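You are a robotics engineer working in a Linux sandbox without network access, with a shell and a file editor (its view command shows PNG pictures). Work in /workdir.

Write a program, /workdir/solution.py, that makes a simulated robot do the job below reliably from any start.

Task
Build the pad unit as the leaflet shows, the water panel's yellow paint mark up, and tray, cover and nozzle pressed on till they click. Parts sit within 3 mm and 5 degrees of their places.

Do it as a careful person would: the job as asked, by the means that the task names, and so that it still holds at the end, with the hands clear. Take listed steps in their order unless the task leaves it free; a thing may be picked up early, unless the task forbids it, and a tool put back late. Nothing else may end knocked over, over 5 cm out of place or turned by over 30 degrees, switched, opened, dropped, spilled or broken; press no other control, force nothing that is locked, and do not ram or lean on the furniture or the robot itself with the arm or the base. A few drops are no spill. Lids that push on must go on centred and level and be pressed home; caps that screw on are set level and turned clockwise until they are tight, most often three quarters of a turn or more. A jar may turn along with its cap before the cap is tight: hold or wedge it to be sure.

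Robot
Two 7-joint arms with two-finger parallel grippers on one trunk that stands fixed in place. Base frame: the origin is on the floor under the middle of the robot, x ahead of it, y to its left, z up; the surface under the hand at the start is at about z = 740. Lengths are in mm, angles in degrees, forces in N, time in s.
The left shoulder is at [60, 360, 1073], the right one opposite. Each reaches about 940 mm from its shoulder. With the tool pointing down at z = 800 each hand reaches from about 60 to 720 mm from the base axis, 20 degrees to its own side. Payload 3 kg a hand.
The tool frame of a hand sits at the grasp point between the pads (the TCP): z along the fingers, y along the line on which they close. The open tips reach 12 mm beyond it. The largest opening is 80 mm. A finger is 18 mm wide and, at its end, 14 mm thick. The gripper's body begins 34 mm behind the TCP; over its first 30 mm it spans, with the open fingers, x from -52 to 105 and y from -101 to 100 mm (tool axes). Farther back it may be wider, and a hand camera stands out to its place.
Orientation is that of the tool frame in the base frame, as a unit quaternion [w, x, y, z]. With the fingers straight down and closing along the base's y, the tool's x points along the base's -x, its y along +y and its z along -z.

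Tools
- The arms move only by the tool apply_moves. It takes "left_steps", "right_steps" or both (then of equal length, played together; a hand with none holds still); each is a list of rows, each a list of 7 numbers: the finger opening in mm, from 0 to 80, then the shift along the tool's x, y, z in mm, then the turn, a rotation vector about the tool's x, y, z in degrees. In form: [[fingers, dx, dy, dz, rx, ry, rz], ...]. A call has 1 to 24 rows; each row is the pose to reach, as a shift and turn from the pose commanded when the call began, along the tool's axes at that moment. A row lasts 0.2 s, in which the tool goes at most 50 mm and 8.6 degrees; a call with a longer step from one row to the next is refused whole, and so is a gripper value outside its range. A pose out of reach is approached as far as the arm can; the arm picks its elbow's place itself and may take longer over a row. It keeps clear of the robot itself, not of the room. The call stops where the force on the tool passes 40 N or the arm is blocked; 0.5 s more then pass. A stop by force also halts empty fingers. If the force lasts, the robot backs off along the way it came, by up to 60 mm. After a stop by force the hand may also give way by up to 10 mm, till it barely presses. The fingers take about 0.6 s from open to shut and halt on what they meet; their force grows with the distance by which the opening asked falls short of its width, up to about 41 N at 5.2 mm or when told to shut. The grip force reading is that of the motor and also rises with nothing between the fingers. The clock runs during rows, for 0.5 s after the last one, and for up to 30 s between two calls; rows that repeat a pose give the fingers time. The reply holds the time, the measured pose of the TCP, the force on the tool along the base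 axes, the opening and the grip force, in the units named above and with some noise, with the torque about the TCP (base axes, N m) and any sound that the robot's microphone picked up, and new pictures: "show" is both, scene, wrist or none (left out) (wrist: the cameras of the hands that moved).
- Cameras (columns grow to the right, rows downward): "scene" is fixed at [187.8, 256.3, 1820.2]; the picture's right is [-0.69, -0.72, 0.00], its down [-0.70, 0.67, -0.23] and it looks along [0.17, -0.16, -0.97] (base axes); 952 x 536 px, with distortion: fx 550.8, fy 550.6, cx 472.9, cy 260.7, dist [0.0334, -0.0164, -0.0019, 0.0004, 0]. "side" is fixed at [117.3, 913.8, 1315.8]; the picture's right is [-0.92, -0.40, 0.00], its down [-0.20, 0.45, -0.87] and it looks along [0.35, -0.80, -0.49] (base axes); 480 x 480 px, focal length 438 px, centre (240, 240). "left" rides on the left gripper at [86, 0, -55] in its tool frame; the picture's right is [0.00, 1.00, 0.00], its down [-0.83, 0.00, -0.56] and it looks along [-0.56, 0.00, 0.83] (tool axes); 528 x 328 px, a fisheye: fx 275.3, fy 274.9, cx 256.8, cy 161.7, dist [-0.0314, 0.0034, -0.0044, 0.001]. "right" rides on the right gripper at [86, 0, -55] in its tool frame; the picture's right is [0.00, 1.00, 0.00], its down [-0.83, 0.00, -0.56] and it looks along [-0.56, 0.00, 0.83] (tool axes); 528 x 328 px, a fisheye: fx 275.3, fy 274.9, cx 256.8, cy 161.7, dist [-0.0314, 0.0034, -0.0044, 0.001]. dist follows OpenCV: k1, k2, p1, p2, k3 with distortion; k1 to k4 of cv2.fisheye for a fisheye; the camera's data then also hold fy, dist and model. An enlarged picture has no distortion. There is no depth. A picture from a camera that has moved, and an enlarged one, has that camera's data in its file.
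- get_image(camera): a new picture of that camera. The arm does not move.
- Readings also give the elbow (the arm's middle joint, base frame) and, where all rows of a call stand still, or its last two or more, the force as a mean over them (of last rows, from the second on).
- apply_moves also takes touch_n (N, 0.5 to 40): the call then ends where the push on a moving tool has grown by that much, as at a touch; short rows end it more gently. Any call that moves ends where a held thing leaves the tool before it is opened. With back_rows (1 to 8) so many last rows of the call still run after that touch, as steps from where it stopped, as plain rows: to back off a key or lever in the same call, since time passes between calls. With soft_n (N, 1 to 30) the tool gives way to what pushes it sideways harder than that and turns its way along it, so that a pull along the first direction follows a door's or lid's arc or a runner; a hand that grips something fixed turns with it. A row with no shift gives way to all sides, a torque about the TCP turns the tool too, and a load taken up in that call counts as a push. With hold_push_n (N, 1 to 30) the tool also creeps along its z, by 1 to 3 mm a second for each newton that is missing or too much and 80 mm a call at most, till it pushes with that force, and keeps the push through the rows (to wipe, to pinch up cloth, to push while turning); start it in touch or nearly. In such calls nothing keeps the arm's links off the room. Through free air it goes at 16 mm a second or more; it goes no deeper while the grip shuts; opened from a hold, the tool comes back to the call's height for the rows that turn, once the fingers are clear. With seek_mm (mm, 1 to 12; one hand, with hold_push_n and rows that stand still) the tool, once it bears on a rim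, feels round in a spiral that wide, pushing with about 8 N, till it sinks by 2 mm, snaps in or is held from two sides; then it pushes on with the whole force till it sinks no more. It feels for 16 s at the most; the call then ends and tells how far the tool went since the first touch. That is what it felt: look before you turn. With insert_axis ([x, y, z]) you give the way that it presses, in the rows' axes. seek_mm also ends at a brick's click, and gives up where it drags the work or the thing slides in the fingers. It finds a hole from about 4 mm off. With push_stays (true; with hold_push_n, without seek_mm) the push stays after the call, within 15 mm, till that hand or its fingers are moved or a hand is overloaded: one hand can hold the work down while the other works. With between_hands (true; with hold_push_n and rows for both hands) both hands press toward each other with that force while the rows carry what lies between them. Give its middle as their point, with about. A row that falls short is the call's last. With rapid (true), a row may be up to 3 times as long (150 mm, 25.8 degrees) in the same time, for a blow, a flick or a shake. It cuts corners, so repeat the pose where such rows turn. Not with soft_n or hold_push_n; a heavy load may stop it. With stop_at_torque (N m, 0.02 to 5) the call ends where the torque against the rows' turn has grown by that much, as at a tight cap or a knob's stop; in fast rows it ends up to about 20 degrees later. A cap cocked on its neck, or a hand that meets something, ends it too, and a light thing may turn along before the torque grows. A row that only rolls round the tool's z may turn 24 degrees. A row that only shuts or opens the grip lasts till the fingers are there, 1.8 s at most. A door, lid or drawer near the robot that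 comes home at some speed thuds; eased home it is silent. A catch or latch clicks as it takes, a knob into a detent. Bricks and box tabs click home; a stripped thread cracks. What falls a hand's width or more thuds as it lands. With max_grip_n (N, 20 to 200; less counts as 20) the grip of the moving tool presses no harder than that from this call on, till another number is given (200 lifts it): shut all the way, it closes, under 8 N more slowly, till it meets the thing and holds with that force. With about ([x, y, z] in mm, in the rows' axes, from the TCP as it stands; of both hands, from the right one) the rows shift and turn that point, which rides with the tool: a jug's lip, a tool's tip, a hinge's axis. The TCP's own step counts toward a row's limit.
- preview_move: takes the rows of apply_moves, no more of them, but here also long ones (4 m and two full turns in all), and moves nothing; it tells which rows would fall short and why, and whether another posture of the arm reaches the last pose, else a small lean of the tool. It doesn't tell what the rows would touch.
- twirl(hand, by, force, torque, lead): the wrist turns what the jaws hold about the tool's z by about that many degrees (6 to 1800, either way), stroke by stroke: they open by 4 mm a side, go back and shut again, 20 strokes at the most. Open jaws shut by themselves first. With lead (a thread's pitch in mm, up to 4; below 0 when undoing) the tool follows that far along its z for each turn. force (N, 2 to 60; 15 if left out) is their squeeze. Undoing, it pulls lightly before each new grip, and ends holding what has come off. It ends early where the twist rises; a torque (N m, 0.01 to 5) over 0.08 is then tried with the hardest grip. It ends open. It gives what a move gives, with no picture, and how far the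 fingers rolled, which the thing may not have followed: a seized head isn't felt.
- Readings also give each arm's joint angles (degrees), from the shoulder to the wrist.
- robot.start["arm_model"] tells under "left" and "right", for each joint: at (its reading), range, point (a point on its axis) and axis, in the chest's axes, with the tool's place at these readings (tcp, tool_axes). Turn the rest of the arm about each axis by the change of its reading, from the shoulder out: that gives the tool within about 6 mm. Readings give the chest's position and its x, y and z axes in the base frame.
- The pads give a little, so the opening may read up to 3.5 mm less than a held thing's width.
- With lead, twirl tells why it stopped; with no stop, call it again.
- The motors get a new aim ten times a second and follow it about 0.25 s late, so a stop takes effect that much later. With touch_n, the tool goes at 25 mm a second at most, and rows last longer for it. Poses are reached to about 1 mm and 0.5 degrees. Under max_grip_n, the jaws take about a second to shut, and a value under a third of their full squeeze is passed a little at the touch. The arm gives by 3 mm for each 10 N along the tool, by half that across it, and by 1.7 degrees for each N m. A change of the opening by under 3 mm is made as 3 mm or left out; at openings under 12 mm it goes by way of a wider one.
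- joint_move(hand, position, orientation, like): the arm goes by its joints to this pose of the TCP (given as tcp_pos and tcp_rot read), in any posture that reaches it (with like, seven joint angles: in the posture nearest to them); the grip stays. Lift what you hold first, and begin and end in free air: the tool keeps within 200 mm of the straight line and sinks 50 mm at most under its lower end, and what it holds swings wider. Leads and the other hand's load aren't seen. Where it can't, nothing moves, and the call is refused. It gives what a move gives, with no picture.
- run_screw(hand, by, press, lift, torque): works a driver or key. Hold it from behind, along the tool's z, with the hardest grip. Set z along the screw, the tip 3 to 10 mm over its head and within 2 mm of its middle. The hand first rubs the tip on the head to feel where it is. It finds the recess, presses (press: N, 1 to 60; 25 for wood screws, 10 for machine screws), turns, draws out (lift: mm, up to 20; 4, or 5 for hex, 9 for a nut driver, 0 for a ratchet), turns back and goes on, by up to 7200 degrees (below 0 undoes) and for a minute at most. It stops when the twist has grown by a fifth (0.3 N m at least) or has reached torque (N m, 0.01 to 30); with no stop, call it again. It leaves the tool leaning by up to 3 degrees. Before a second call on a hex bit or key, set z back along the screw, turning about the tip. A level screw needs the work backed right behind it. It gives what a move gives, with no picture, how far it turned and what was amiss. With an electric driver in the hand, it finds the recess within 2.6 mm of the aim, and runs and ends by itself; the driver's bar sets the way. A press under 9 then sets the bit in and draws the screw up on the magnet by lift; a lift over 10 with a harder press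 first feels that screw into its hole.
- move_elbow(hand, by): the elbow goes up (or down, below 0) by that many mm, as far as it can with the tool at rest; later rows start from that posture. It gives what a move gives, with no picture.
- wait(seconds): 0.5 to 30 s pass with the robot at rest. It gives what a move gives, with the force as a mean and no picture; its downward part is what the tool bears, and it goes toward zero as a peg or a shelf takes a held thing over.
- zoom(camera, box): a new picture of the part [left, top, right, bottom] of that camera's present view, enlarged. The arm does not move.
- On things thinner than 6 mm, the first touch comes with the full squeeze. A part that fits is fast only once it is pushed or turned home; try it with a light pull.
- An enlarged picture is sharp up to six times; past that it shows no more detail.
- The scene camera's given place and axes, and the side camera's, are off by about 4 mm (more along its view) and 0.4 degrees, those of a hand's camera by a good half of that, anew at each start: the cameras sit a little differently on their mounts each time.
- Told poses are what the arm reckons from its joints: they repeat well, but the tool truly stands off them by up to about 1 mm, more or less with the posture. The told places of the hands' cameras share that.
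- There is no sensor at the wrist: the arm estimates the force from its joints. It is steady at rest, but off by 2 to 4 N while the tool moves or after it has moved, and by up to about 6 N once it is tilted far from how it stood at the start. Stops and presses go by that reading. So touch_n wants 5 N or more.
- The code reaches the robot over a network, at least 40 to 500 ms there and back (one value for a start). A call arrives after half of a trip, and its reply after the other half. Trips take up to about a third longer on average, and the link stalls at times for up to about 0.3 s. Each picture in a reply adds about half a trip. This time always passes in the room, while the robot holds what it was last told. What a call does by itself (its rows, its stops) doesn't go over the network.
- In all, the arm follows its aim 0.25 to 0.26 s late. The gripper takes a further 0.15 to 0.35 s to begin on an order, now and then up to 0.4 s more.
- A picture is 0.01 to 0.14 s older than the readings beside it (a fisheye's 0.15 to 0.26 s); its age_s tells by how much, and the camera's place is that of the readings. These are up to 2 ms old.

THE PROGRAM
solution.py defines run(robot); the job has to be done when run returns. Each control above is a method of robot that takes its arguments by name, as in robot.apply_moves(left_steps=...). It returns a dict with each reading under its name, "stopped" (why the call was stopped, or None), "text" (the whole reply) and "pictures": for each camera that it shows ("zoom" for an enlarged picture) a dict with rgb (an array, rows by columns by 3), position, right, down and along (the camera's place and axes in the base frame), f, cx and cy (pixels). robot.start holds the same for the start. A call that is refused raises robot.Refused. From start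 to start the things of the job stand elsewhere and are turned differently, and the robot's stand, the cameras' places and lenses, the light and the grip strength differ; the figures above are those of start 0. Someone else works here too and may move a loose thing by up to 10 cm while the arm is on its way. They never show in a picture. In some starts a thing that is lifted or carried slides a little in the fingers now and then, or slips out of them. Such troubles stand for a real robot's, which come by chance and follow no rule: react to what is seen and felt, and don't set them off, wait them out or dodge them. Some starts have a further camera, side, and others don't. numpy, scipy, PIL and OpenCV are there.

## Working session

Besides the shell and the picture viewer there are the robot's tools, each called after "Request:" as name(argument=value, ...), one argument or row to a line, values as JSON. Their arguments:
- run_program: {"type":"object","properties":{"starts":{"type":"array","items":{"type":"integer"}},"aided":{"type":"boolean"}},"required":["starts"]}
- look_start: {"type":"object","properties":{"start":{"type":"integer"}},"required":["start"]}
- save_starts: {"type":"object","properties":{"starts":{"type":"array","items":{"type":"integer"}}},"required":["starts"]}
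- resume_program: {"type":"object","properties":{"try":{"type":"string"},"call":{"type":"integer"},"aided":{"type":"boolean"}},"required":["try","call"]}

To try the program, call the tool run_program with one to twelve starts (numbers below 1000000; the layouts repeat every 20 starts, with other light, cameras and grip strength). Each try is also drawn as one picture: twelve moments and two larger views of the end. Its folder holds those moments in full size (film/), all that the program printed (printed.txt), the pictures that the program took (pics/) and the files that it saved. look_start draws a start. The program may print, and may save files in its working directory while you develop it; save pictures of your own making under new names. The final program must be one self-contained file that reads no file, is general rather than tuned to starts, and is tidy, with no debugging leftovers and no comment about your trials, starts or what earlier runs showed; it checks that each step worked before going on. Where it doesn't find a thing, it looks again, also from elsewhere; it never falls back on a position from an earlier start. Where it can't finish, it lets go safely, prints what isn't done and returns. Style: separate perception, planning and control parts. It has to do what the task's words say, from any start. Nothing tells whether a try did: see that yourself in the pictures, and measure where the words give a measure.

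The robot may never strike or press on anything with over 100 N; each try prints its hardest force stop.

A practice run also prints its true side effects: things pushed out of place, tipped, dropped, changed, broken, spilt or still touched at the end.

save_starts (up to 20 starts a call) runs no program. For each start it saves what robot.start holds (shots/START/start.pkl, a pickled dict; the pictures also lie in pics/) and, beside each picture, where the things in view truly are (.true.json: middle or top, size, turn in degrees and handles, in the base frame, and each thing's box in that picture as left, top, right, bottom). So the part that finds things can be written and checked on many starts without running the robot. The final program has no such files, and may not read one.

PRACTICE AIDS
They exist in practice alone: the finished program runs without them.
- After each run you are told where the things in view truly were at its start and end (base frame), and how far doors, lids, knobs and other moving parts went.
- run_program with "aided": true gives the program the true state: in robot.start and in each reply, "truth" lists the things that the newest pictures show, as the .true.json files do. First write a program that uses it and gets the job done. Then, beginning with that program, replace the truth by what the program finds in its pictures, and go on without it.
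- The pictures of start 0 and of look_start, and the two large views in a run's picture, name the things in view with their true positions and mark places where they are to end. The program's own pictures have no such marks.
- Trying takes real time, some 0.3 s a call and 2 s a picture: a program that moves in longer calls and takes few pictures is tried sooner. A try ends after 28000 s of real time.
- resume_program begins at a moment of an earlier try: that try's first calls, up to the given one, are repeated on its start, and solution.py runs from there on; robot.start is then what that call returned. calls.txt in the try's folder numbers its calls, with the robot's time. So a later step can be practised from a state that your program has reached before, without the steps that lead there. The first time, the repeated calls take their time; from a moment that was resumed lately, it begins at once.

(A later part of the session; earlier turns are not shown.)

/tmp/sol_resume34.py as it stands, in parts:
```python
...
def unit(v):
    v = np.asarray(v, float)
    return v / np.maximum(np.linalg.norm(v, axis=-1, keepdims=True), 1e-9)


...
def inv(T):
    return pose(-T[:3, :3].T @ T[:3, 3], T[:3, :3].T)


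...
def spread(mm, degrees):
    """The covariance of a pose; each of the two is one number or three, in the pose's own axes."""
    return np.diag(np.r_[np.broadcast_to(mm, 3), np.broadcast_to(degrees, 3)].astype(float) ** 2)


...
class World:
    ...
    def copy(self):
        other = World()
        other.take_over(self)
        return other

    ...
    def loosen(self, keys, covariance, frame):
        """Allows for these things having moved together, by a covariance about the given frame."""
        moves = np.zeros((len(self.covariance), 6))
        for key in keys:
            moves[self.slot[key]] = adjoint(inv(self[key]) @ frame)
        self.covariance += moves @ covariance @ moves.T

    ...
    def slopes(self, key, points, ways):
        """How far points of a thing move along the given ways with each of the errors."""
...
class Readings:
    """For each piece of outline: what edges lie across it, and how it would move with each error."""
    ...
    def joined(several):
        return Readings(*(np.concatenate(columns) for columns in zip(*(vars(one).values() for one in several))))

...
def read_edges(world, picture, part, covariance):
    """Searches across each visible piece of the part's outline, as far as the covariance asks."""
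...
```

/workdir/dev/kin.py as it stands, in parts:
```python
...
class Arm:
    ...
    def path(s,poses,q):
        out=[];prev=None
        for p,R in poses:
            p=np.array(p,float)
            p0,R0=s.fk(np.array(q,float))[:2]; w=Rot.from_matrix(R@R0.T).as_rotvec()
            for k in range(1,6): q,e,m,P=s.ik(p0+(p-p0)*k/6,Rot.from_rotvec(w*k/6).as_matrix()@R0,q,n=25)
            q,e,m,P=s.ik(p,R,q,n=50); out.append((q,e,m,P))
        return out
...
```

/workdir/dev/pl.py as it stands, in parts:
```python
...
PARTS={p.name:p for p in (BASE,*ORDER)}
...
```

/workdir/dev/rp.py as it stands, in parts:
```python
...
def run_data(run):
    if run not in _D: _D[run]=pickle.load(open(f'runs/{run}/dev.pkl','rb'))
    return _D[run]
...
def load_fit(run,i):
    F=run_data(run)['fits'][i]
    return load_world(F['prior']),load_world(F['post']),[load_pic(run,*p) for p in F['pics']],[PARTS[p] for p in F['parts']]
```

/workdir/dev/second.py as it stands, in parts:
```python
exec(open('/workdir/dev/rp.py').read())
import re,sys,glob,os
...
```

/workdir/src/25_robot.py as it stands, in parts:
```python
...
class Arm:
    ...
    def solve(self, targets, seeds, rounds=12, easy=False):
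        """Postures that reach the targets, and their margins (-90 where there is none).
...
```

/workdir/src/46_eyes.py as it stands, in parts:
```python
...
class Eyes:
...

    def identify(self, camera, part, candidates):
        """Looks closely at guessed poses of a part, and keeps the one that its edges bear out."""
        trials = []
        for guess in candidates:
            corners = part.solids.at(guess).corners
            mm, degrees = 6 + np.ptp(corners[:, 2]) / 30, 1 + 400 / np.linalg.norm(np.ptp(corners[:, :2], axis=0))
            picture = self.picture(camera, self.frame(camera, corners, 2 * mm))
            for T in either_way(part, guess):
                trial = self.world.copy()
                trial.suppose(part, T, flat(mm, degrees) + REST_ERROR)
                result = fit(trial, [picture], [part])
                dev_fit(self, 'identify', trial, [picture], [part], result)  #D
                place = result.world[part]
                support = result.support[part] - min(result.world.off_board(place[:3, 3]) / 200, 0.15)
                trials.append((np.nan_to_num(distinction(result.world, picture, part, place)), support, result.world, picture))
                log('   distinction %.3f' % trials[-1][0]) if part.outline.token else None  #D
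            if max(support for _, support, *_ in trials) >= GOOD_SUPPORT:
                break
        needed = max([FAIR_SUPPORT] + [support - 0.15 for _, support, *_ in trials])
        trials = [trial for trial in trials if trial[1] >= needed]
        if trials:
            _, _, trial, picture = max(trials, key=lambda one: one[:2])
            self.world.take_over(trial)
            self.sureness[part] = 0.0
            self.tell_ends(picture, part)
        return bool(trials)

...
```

View /workdir/v/a.png

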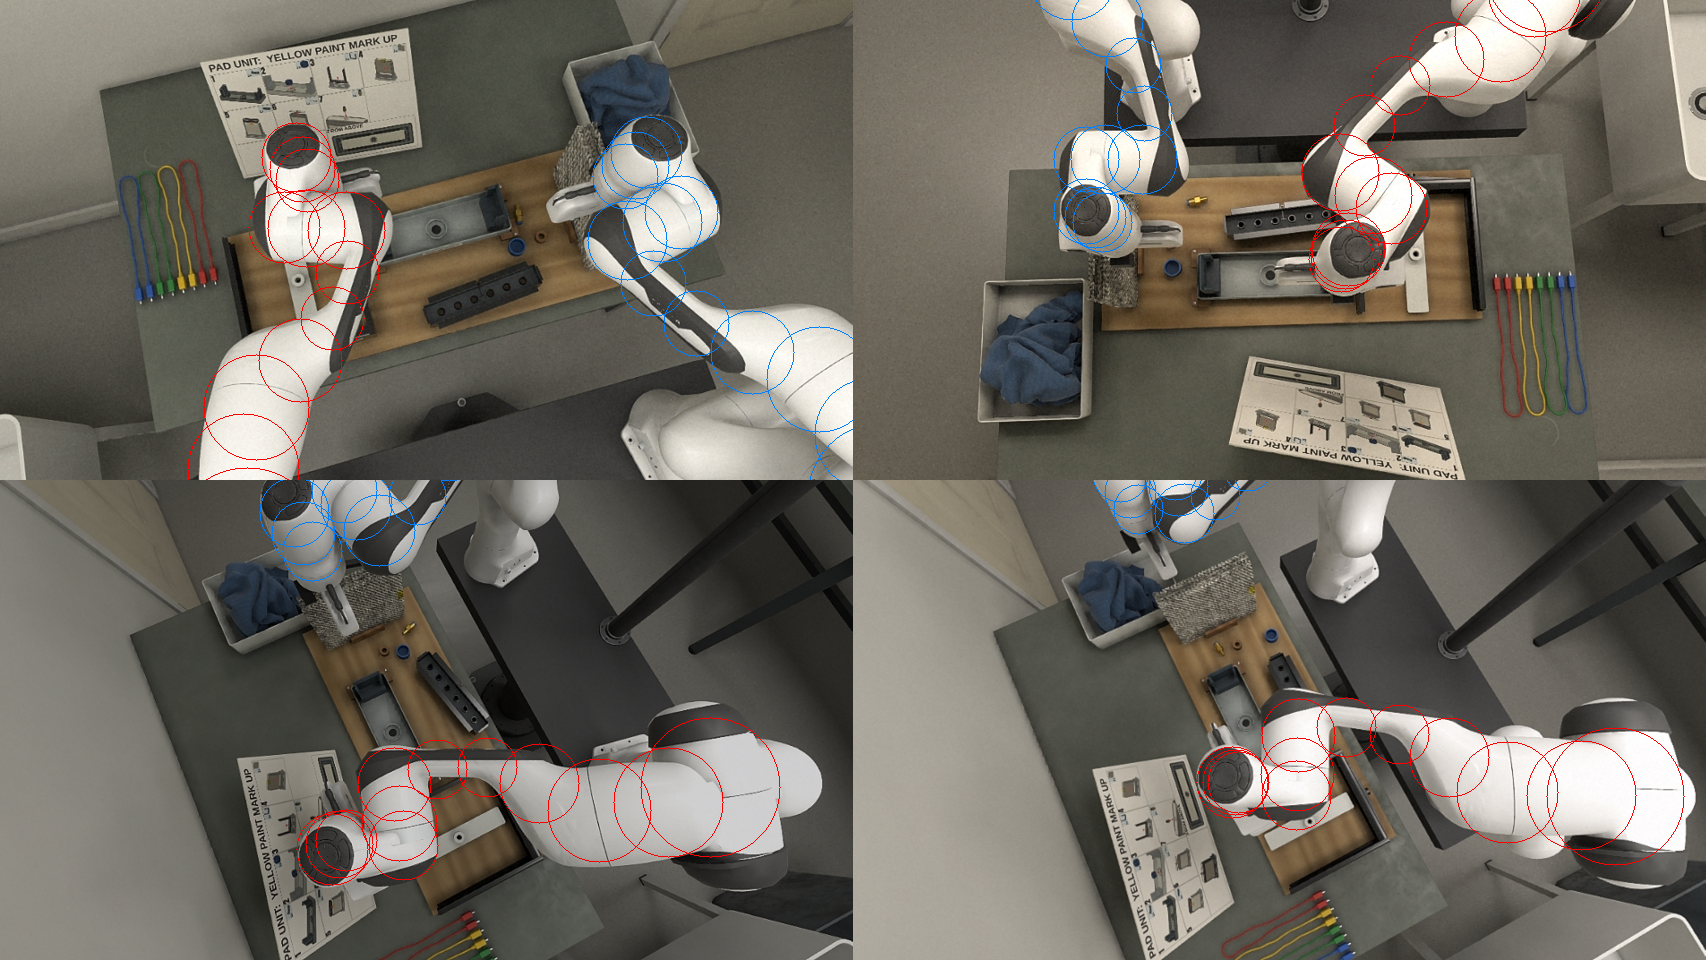

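View /workdir/v/m.png

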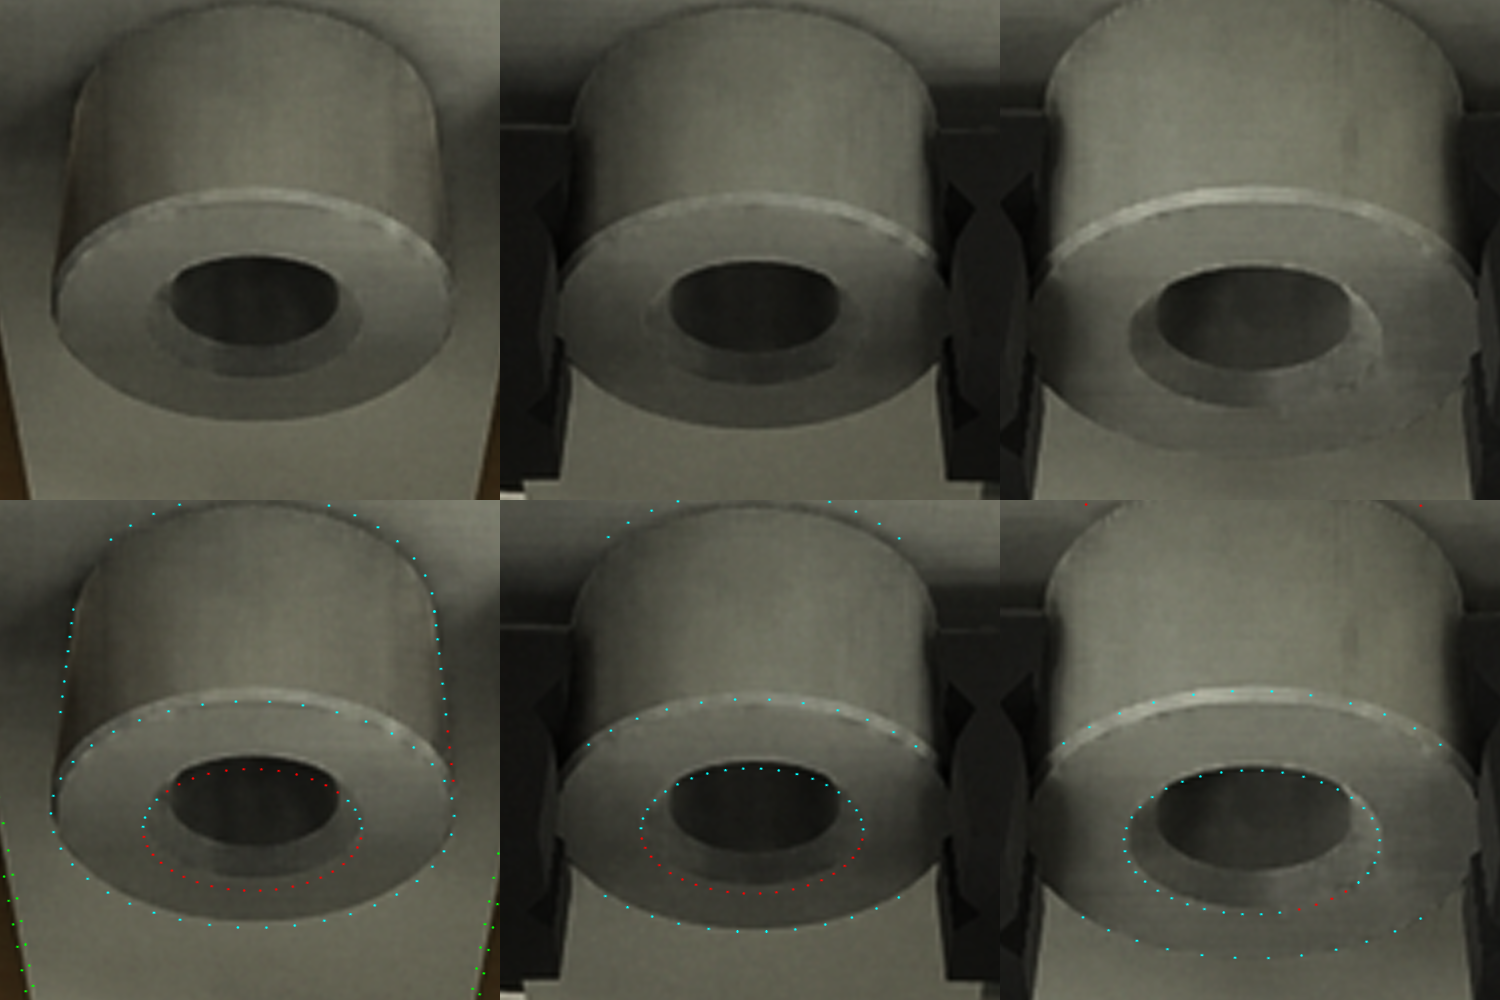

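```bash
cd /workdir && export OMP_NUM_THREADS=1; cat > dev/calib.py <<'EOF'
# calib.py part runs... : per-edge corrections of an outline, with each fit's poses marginalised
exec(open('/workdir/dev/rp.py').read())
import collections
part=PARTS[sys.argv[1]]; runs=[os.path.basename(r) for r in sys.argv[2:]]
edges=part.outline.edges; E=len(edges); nb=len(part.outline.bars)
def ring(e): return np.ptp(e[...,2])<1e-6 and np.ptp(np.hypot(e[...,0],e[...,1]-e[...,1].mean()))<1e-3 and np.ptp(e[...,0])>1 and np.ptp(e[...,1])>1
groups={}; gid=[]
for e in edges:
    if ring(e): key=('ring',round(float(np.hypot(e[0,0,0],e[0,0,1]-e[...,1].mean())),2),round(float(e[0,0,2]),2))
    else:
        m=e.reshape(-1,3).mean(0); ax=int(np.ptp(e.reshape(-1,3),axis=0).argmax()); key=('xyz'[ax],*[round(float(v),1) for v in (abs(m[0])*(ax!=0),abs(m[1])*(ax!=1),m[2]*(ax!=2))])
    gid.append(groups.setdefault(key,len(groups)))
keys=list(groups); G=len(keys)+1
data=[]
for run in runs:
    for i,F in enumerate(run_data(run)['fits']):
        if part.name not in F['parts'] or F['support'][part.name]<0.55 or F['tag']=='identify' or F['parts'].index(part.name)>1: continue
        if all(p[1]=='scene' for p in F['pics']): continue
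        W,T,pics,parts=load_fit(run,i); T=T.copy(); T.loosen([part],spread(1,.3),T[part])
        rs=[r for r in (read_edges(T,p,part,T.covariance*0.3) for p in pics) if r]
        if not rs: continue
        r=Readings.joined(rs); d=r.debug; w,pt=d[:,8:11],d[:,11:14]; B=np.zeros((len(d),G,3))
        for n in range(len(d)):
            e=int(d[n,0]); g=gid[e] if e<E else G-1
            if e>=E or keys[g][0]=='ring':
                cy=0 if e>=E else edges[e][...,1].mean(); B[n,g]=[w[n,:2]@unit(pt[n,:2]-[0,cy]),0,w[n,2]]
            else: B[n,g]=w[n]*[np.sign(pt[n,0]),np.sign(pt[n,1]),1]
        used=np.flatnonzero(np.abs(r.slopes).sum(0)>0)
        data.append((r,r.slopes[:,used],T.covariance[np.ix_(used,used)]+1e-8*np.eye(len(used)),B.reshape(len(d),-1),np.zeros(len(used))))
print(len(data),'fits')
theta=np.zeros(3*G)
for blur in (2.5,2,1.6,1.3,1,1,1,1):
    H=np.eye(3*G)/0.5**2; b=np.zeros(3*G); seen=np.zeros(G); tot=np.zeros(G); back=[]
    for r,A,C,B,x in data:
        odds=r.odds(A@x+B@theta,blur*r.width); t=odds.sum(1); y=(odds*r.peaks).sum(1)/np.maximum(t,1e-12); w=t/(1+t)*r.weight/r.width**2
        K=np.linalg.inv(np.linalg.inv(C)+A.T*w@A); AB=A.T*w@B; Ay=A.T*w@y
        H+=(B.T*w@B-AB.T@K@AB); b+=(B.T*w@y-AB.T@K@Ay); back.append((K,AB,Ay))
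        own=np.abs(B).reshape(len(B),G,3).sum(2)>0; seen+=(t/(1+t))@own; tot+=own.sum(0)
    theta=np.linalg.solve(H,b)
    for (r,A,C,B,x),(K,AB,Ay) in zip(data,back): x[:]=K@(Ay-AB@theta)
sd=np.sqrt(np.diag(np.linalg.inv(H))).reshape(-1,3)
for k,t,s,a,n in zip(keys+['bars'],theta.reshape(-1,3),sd,seen,tot): print(str(k).ljust(30),t,s,'found %.2f of %d'%(a/max(n,1),n))
EOF
time python dev/calib.py cover runs/025_start4* runs/024_start3[0-3]
```

```text
Traceback (most recent call last):
  File "/workdir/dev/calib.py", line 19, in <module>
    W,T,pics,parts=load_fit(run,i); T=T.copy(); T.loosen([part],spread(1,.3),T[part])
                   ~~~~~~~~^^^^^^^
  File "<string>", line 25, in load_fit
  File "<string>", line 5, in load_world
TypeError: 'tuple' object is not callable

real	0m0.450s
user	0m0.434s
sys	0m0.016s
```

```bash
cd /workdir && export OMP_NUM_THREADS=1; sed -i 's/ key=(/ gk=(/g; s/setdefault(key,/setdefault(gk,/' dev/calib.py; time python dev/calib.py cover runs/025_start4* runs/024_start3[0-3]
```

```text
144 fits
('y', 23.1, 0.0, -17.2)        [-0.18 -0.    0.16] [0.01 0.5  0.08] found 0.92 of 4340
('y', 23.1, 0.0, -19.7)        [0.11 0.   1.01] [0.01 0.5  0.09] found 0.86 of 3225
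('x', 0.0, 126.6, -17.2)       [-0.   -0.06  0.04] [0.5  0.03 0.09] found 0.88 of 409
('x', 0.0, 126.6, -19.7)       [0.   0.05 0.27] [0.5  0.03 0.12] found 0.92 of 216
('ring', 13.5, -0.7)           [ 0.25  0.   -0.46] [0.03 0.5  0.08] found 0.72 of 1514
('ring', 7.3, -0.1)            [-0.03  0.   -0.63] [0.03 0.5  0.09] found 0.64 of 1793
('ring', 5.75, -2.3)           [0. 0. 0.] [0.5 0.5 0.5] found 0.00 of 0
('ring', 13.9, -17.2)          [0.15 0.   0.2 ] [0.07 0.5  0.12] found 0.59 of 794
bars                           [0.04 0.   0.  ] [0.03 0.5  0.5 ] found 0.69 of 605
real	0m6.844s
user	0m6.169s
sys	0m0.344s
```

```bash
cd /workdir && ls && wc -l src/*.py && cat build.sh && cat src/29_shapes.py
```

```text
__pycache__
build.sh
dev
last.sh
lg.sh
log.txt
pics
runs
shots
solution.py
src
start0
tl.sh
v
    33 src/00_head.py
   168 src/10_geometry.py
   107 src/25_robot.py
    69 src/28_outline.py
   102 src/29_shapes.py
   177 src/30_kit.py
   158 src/38_world.py
   284 src/42_fit.py
    95 src/44_search.py
   205 src/46_eyes.py
   261 src/50_planning.py
   187 src/60_control.py
   455 src/70_job.py
  2301 total
#!/bin/bash
# build.sh stub|dev|final
cd /workdir
case $1 in
 stub) cat src/[0-3]* dev/stub_eyes.py src/50* src/60* src/70* dev/devtail.py > solution.py;;
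 dev) cat src/*.py dev/devtail.py > solution.py;;
 final) cat src/*.py | grep -v '#D$' > solution.py;;
esac
python -m py_compile solution.py && wc -l solution.py
LIGHT, WARM = 0, 1
BLACK = colour((-9, -0.25), (-0.85, -0.2))


def board_outline():
    return Outline(box(*BOARD_SIZE, (-1, 0)), [], colour=colour(warm=0.22))


def pads_outline(opening):
    corners = np.array([(7.2, 0, 10.6), (7.4, 9.8, 10.6), (9.55, 8.8, -4.7), (-7.7, 7.65, -6.1), (-9.1, -0.15, -5.2)])
    corners[:, 1] += opening / 2
    edges = mirrored([straight(a, b, 5) for a, b in zip(corners, corners[1:])], Y)
    return Outline(box((-7, 5), (opening / 2, opening / 2 + 7), (-3, 10)).mirrored(Y), edges)


def base_outline():
    post = (box(36, (110, 145.3), (5, 45)) + box(36, (137, 145.3), (45, 101))
            + box((29.7, 36), (122, 145.3), (45, 101)).mirrored(X)
            + box(36, (142, 145.3), (101, 105)) + box((33.5, 36), (122, 145.3), (101, 105)).mirrored(X))
    pan = box(49, 157, (0, 6)) + box((47.2, 50), 156, (0, 35)).mirrored(X) + box(46, (157.2, 160), (0, 35)).mirrored(Y)
    along = (chain((35.9, 145.4, 35), (35.9, 145.4, 104.6), (35.8, 122, 104.6), (35.8, 122, 45.2), (35.7, 110, 45.2),
                   (35.7, 110, 6))
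             + chain((29.7, 137, 45), (29.7, 122, 45), (29.7, 122, 100.5), (29.7, 137, 100.5), (29.7, 137, 45))
             + [straight((x, 0, z), (x, 148, z)) for x, z in ((49.7, 35.1), (47.2, 35), (50, 2.2))])
    across = [straight((-x, y, z), (x, y, z)) for x, y, z in (
        (36, 145.4, 104.7), (29.7, 137.1, 99.8), (29.7, 137.3, 45.3), (36, 110, 45), (36, 110, 6), (38, 159.8, 35))]
    drain = [circle(23.7, 15), circle(19.7, 13.8), circle(10.8, 6)]
    return Outline(pan + post.mirrored(Y), mirrored(along, X, Y) + mirrored(across, Y) + drain)


def strainer_outline():
    rings = [circle(18.8, 23.4), circle(15.6, 23.8), circle(18.1, 0.4)]
    return Outline(cylinder(18.6, (0, 24)), rings, [barrel(18.6, 2, 22.5, 19.1)], colour(warm=(-9, -0.83)))


def frame_outline():
    web = box((0, 26.4), 1.1, (-1, 289.3)).at(shift(y=135.1) @ turn(Z, -12.4))
    leg = web + box((26, 28.5), (122, 134.3), (-1, 285.5)) + box((24.3, 26), (122, 124), (0, 230))
    trough = box((23.5, 25.8), 122, (-1, 22)) + box((25.8, 28.4), 122, (1, 13))
    ribs = box(23.5, (38.4, 41.2), (0, 16.7)) + box(23.5, (93.3, 96), (0, 16.7))
    floor = box(24, 129, (-1, 1)) + box(19, 70, (-3.5, 0)) + box(19, 35, (-6, 0)) + cylinder(7.7, (-19.7, 0))
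    body = leg.mirrored(X, Y) + trough.mirrored(X) + ribs.mirrored(Y) + floor
    flange = np.array([(24.3, 122, 0), (26, 122, 0), (27.4, 122.2, 0), (28.3, 123.5, 0), (28.6, 127, 0), (28.5, 131, 0),
                       (28.1, 133, 0), (26.7, 134.5, 0), (26, 134.4, 0)])
    bars = [bar(flange, 230 * Z), bar(flange[1:] + 240 * Z, 45.5 * Z),
            bar([(26, 122, 285.4), (28.4, 122, 285.4), (27.2, 122, 275)], 12 * Y),
            bar([(0, 134, 289.3), (0, 136.1, 289.3), (0, 135, 280)], (25.5, -5.6, 0)),
            bar([(23.5, 0, 22), (25.8, 0, 21.8), (28.6, 0, 11), (28.7, 0, 4), (28, 0, 1), (26.5, 0, -0.8), (21, 0, -1)], 121.5 * Y)]
    rims = [straight((-22, y, 16.7), (22, y, 16.7)) for y in (38.4, 41.2, 93.3, 96)]
    ridges = [straight((0, y, 0), (0, y, 289), 30) for y in (133.9, 136.2)]
    ends = chain((26.5, 123, -0.9), (26.5, 134, -0.9)) + chain((18.4, 100, -1.5), (18.4, 8, -7.8))
    return Outline(body, mirrored(ends, X, Y) + mirrored(rims + ridges, Y) + [circle(8.1, -19.6, count=6)],
                   mirrored(bars, X, Y) + [barrel(8.1, -19.3, -8)], BLACK, tone=-1)


def panel_outline():
    x, y, z = 20.5, 126.5, 123
    edges = (mirrored([straight((x, y, -z), (x, y, z), 36)], X, Y) + mirrored([straight((x, -y, z), (x, y, z), 36)], X, Z)
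             + mirrored([straight((-x, y, z), (x, y, z), 45)], Y, Z))
    return Outline(box(x, y, z), edges, (), colour(warm=(-0.6, -0.18), rough=(0.45, 9)), ragged=True,
                   token=([straight((side, -45, z - 5), (side, 45, z - 5), 99)[0] for side in (-x, 0, x)], WARM),
                   reversal=turn(Y, 180), reversible=True)


def tray_outline():
    tubes = np.arange(-2.5, 3) * 37.7
    body = (box((20.5, 22), 126.6, (-38.5, 0)).mirrored(X) + box((20.5, 22), 120.3, (-50, -38)).mirrored(X)
            + box(20.5, (125.2, 126.6), (-27, 0)).mirrored(Y) + box(20.5, 125.5, (-26.8, -24.8))
            + box((-35, -22), 112, (-1.8, 0)) + box((22, 35), (3.5, 112), (-1.8, 0)).mirrored(Y)
            + box(16.3, (126.6, 131), (-2.6, -0.8)).mirrored(Y))
    body = sum((box(7, (y - 7, y + 7), (-25, -15.5)) for y in tubes), body)
    corner = (chain((22, 112, -0.3), (22, 126.6, -0.3), (22.5, 126.8, -38.5), (22.5, 120.2, -38.5), (22.7, 120.2, -49.7),
                    (22.7, 0, -49.7))
              + chain((20.6, 0, -0.2), (20.6, 125, -0.2)) + chain((20.5, 0, -24.8), (20.5, 125, -24.8)))
    end = [straight((-x, y, z), (x, y, z)) for x, y, z in ((20.5, 125.3, -24.9), (20.5, 125.4, -0.4), (22, 126.8, -27))]
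    lips = [bar([(35.05, 4, -0.6), (34.6, 4, 0), (35, 4, -1.6), (28, 4, -0.9)], 108 * Y),
            bar([(22, 112.1, -0.3), (22, 112.1, -1.6), (22, 100, -0.9)], 13 * X)]
    tab = bar([(-16.3, 131, -0.9), (-16.3, 131, -2.5), (-16.3, 128.5, -1.7)], 32.6 * X)
    notch = mirrored([straight((23, 3.3, -0.3), (35, 3.3, -0.3))], Y)
    edges = mirrored(corner, X, Y) + mirrored(end, Y) + notch + [circle(8.5, -24.7, y, 6) for y in tubes]
    return Outline(body, edges, mirrored(lips, X, Y) + mirrored([tab], Y), BLACK, tone=-1,
                   token=([straight((x, -9, 0), (x, 9, 0))[0] for x in (27, 29, 31)], LIGHT),
                   reversal=turn(Z, 180), reversible=True)


def cover_outline():
    body = box(23.1, 126.6, (-20, -17)) + box((18, 20), 110, (-27, -20)).mirrored(X) + cylinder(13.7, (-17.2, 0))
    plate = (mirrored([straight((23.1, -122, z), (23.1, 122, z)) for z in (-17.2, -19.7)], X)
             + mirrored([straight((-18, 126.6, z), (18, 126.6, z)) for z in (-17.2, -19.7)], Y))
    rings = [circle(13.5, -0.7), circle(7.3, -0.1), circle(5.75, -2.3, count=8), circle(13.9, -17.2)]
    return Outline(body, plate + rings, [barrel(13.9, -16.5, -1.5, 13.7)], colour((0.3, 9), (-0.7, -0.25)), tone=1)


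def nozzle_outline():
    body = cylinder(5.5, (-16, 0)) + cylinder(10.8, (0, 12)) + cylinder(8.5, (12, 26)) + cylinder(7.3, (26, 30))
    rings = [circle(radius, z, count=6) for radius, z in ((4.3, -15.9), (10.3, 0), (10.5, 12), (8.2, 25.8), (7.15, 30))]
    nut = bar([11.5 * direction(angle) + 0.8 * Z for angle in range(30, 360, 60)], 10.4 * Z)
    return Outline(body, rings, [barrel(5.4, -14.5, -0.5), nut, barrel(8.4, 12.5, 25.5), barrel(7.3, 26.5, 29.5)],
                   colour(warm=(0.1, 9), green=(0.075, 9)), token=([straight((0, 0, 18), (0, 0, 31))[0]], WARM),
                   reversal=shift(z=14) @ turn(X, 180))
```

```bash
cd /workdir && cat src/28_outline.py && cat dev/calib.py
```

```text
# ==================================================================================================
# Outlines: the edges by which a thing is known in a picture, cut into short pieces
# ==================================================================================================

PIECE_POINTS = 12
ALONG_PIECE = np.linspace(0.05, 0.95, PIECE_POINTS)


def straight(a, b, longest=18.0):
    """A straight edge, as an array by piece, point and coordinate."""
    a, b = np.array(a, float), np.array(b, float)
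    count = int(np.ceil(np.linalg.norm(b - a) / longest))
    return a + (b - a) * ((np.arange(count)[:, None] + ALONG_PIECE) / count)[..., None]


def chain(*corners):
    return [straight(a, b) for a, b in zip(corners, corners[1:])]


def circle(radius, z, y=0.0, count=10):
    angle = 2 * np.pi * (np.arange(count)[:, None] + ALONG_PIECE) / count
    return np.stack([radius * np.cos(angle), y + radius * np.sin(angle), z + 0 * angle], 2)


def mirrored(edges, *normals):
    for normal in normals:
        edges = edges + [edge * (1 - 2 * normal) for edge in edges]
    return edges


def bar(section, along):
    """A rounded, convex bar, given by points round one end and the way to the other end."""
    return np.array([section, np.add(section, along)], float)


def barrel(radius, low, high, top_radius=None):
    return np.array([circle(r, z, count=4).reshape(-1, 3) for r, z in ((radius, low), (top_radius or radius, high))])


def colour(light=9, warm=9, green=9, rough=9):
    """Limits of how much lighter, warmer and greener than the board's wood a thing is, and how patterned."""
    return np.array([span(limits) for limits in (light, warm, green, rough)])


@dataclass
class Outline:
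    body: Solids          # what blocks the view
    edges: list
    bars: list = ()       # rounded stretches, whose edges depend on the view
    colour: np.ndarray = None
    tone: int = 0         # whether it is darker (-1) or lighter (1) than what is usually behind it
    ragged: bool = False  # known by its pattern, not by sharp edges
    token: tuple = ()     # lines across what tells its ends apart, and the tint that changes along them
    reversal: np.ndarray = None   # what turns it end for end
    reversible: bool = False      # the same end for end, but for that token

    def pieces(self, eye):
        """All pieces as seen from a point in the thing's own axes, and the edge that each is on."""
        edges = list(self.edges)
        for first, last in self.bars:
            along = unit((last - first).mean(0))
            across = unit(np.cross(along, first.mean(0) - eye))
            depth = (first - eye) @ np.cross(across, along)
            bearing = (first - eye) @ across / depth.clip(1e-3)
            for n in (bearing.argmin(), bearing.argmax()) if depth.min() > 0 else ():
                edges.append(straight(first[n], last[n], np.clip(np.linalg.norm(last[n] - first[n]) / 3, 6, 18)))
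        return np.concatenate(edges), np.repeat(np.arange(len(edges)), [len(edge) for edge in edges])


# calib.py part runs... : per-edge corrections of an outline, with each fit's poses marginalised
exec(open('/workdir/dev/rp.py').read())
import collections
part=PARTS[sys.argv[1]]; runs=[os.path.basename(r) for r in sys.argv[2:]]
edges=part.outline.edges; E=len(edges); nb=len(part.outline.bars)
def ring(e): return np.ptp(e[...,2])<1e-6 and np.ptp(np.hypot(e[...,0],e[...,1]-e[...,1].mean()))<1e-3 and np.ptp(e[...,0])>1 and np.ptp(e[...,1])>1
groups={}; gid=[]
for e in edges:
    if ring(e): gk=('ring',round(float(np.hypot(e[0,0,0],e[0,0,1]-e[...,1].mean())),2),round(float(e[0,0,2]),2))
    else:
        m=e.reshape(-1,3).mean(0); ax=int(np.ptp(e.reshape(-1,3),axis=0).argmax()); gk=('xyz'[ax],*[round(float(v),1) for v in (abs(m[0])*(ax!=0),abs(m[1])*(ax!=1),m[2]*(ax!=2))])
    gid.append(groups.setdefault(gk,len(groups)))
keys=list(groups); G=len(keys)+1
data=[]
for run in runs:
    for i,F in enumerate(run_data(run)['fits']):
        if part.name not in F['parts'] or F['support'][part.name]<0.55 or F['tag']=='identify' or F['parts'].index(part.name)>1: continue
        if all(p[1]=='scene' for p in F['pics']): continue
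        W,T,pics,parts=load_fit(run,i); T=T.copy(); T.loosen([part],spread(1,.3),T[part])
        rs=[r for r in (read_edges(T,p,part,T.covariance*0.3) for p in pics) if r]
        if not rs: continue
        r=Readings.joined(rs); d=r.debug; w,pt=d[:,8:11],d[:,11:14]; B=np.zeros((len(d),G,3))
        for n in range(len(d)):
            e=int(d[n,0]); g=gid[e] if e<E else G-1
            if e>=E or keys[g][0]=='ring':
                cy=0 if e>=E else edges[e][...,1].mean(); B[n,g]=[w[n,:2]@unit(pt[n,:2]-[0,cy]),0,w[n,2]]
            else: B[n,g]=w[n]*[np.sign(pt[n,0]),np.sign(pt[n,1]),1]
        used=np.flatnonzero(np.abs(r.slopes).sum(0)>0)
        data.append((r,r.slopes[:,used],T.covariance[np.ix_(used,used)]+1e-8*np.eye(len(used)),B.reshape(len(d),-1),np.zeros(len(used))))
print(len(data),'fits')
theta=np.zeros(3*G)
for blur in (2.5,2,1.6,1.3,1,1,1,1):
    H=np.eye(3*G)/0.5**2; b=np.zeros(3*G); seen=np.zeros(G); tot=np.zeros(G); back=[]
    for r,A,C,B,x in data:
        odds=r.odds(A@x+B@theta,blur*r.width); t=odds.sum(1); y=(odds*r.peaks).sum(1)/np.maximum(t,1e-12); w=t/(1+t)*r.weight/r.width**2
        K=np.linalg.inv(np.linalg.inv(C)+A.T*w@A); AB=A.T*w@B; Ay=A.T*w@y
        H+=(B.T*w@B-AB.T@K@AB); b+=(B.T*w@y-AB.T@K@Ay); back.append((K,AB,Ay))
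        own=np.abs(B).reshape(len(B),G,3).sum(2)>0; seen+=(t/(1+t))@own; tot+=own.sum(0)
    theta=np.linalg.solve(H,b)
    for (r,A,C,B,x),(K,AB,Ay) in zip(data,back): x[:]=K@(Ay-AB@theta)
sd=np.sqrt(np.diag(np.linalg.inv(H))).reshape(-1,3)
for k,t,s,a,n in zip(keys+['bars'],theta.reshape(-1,3),sd,seen,tot): print(str(k).ljust(30),t,s,'found %.2f of %d'%(a/max(n,1),n))
```

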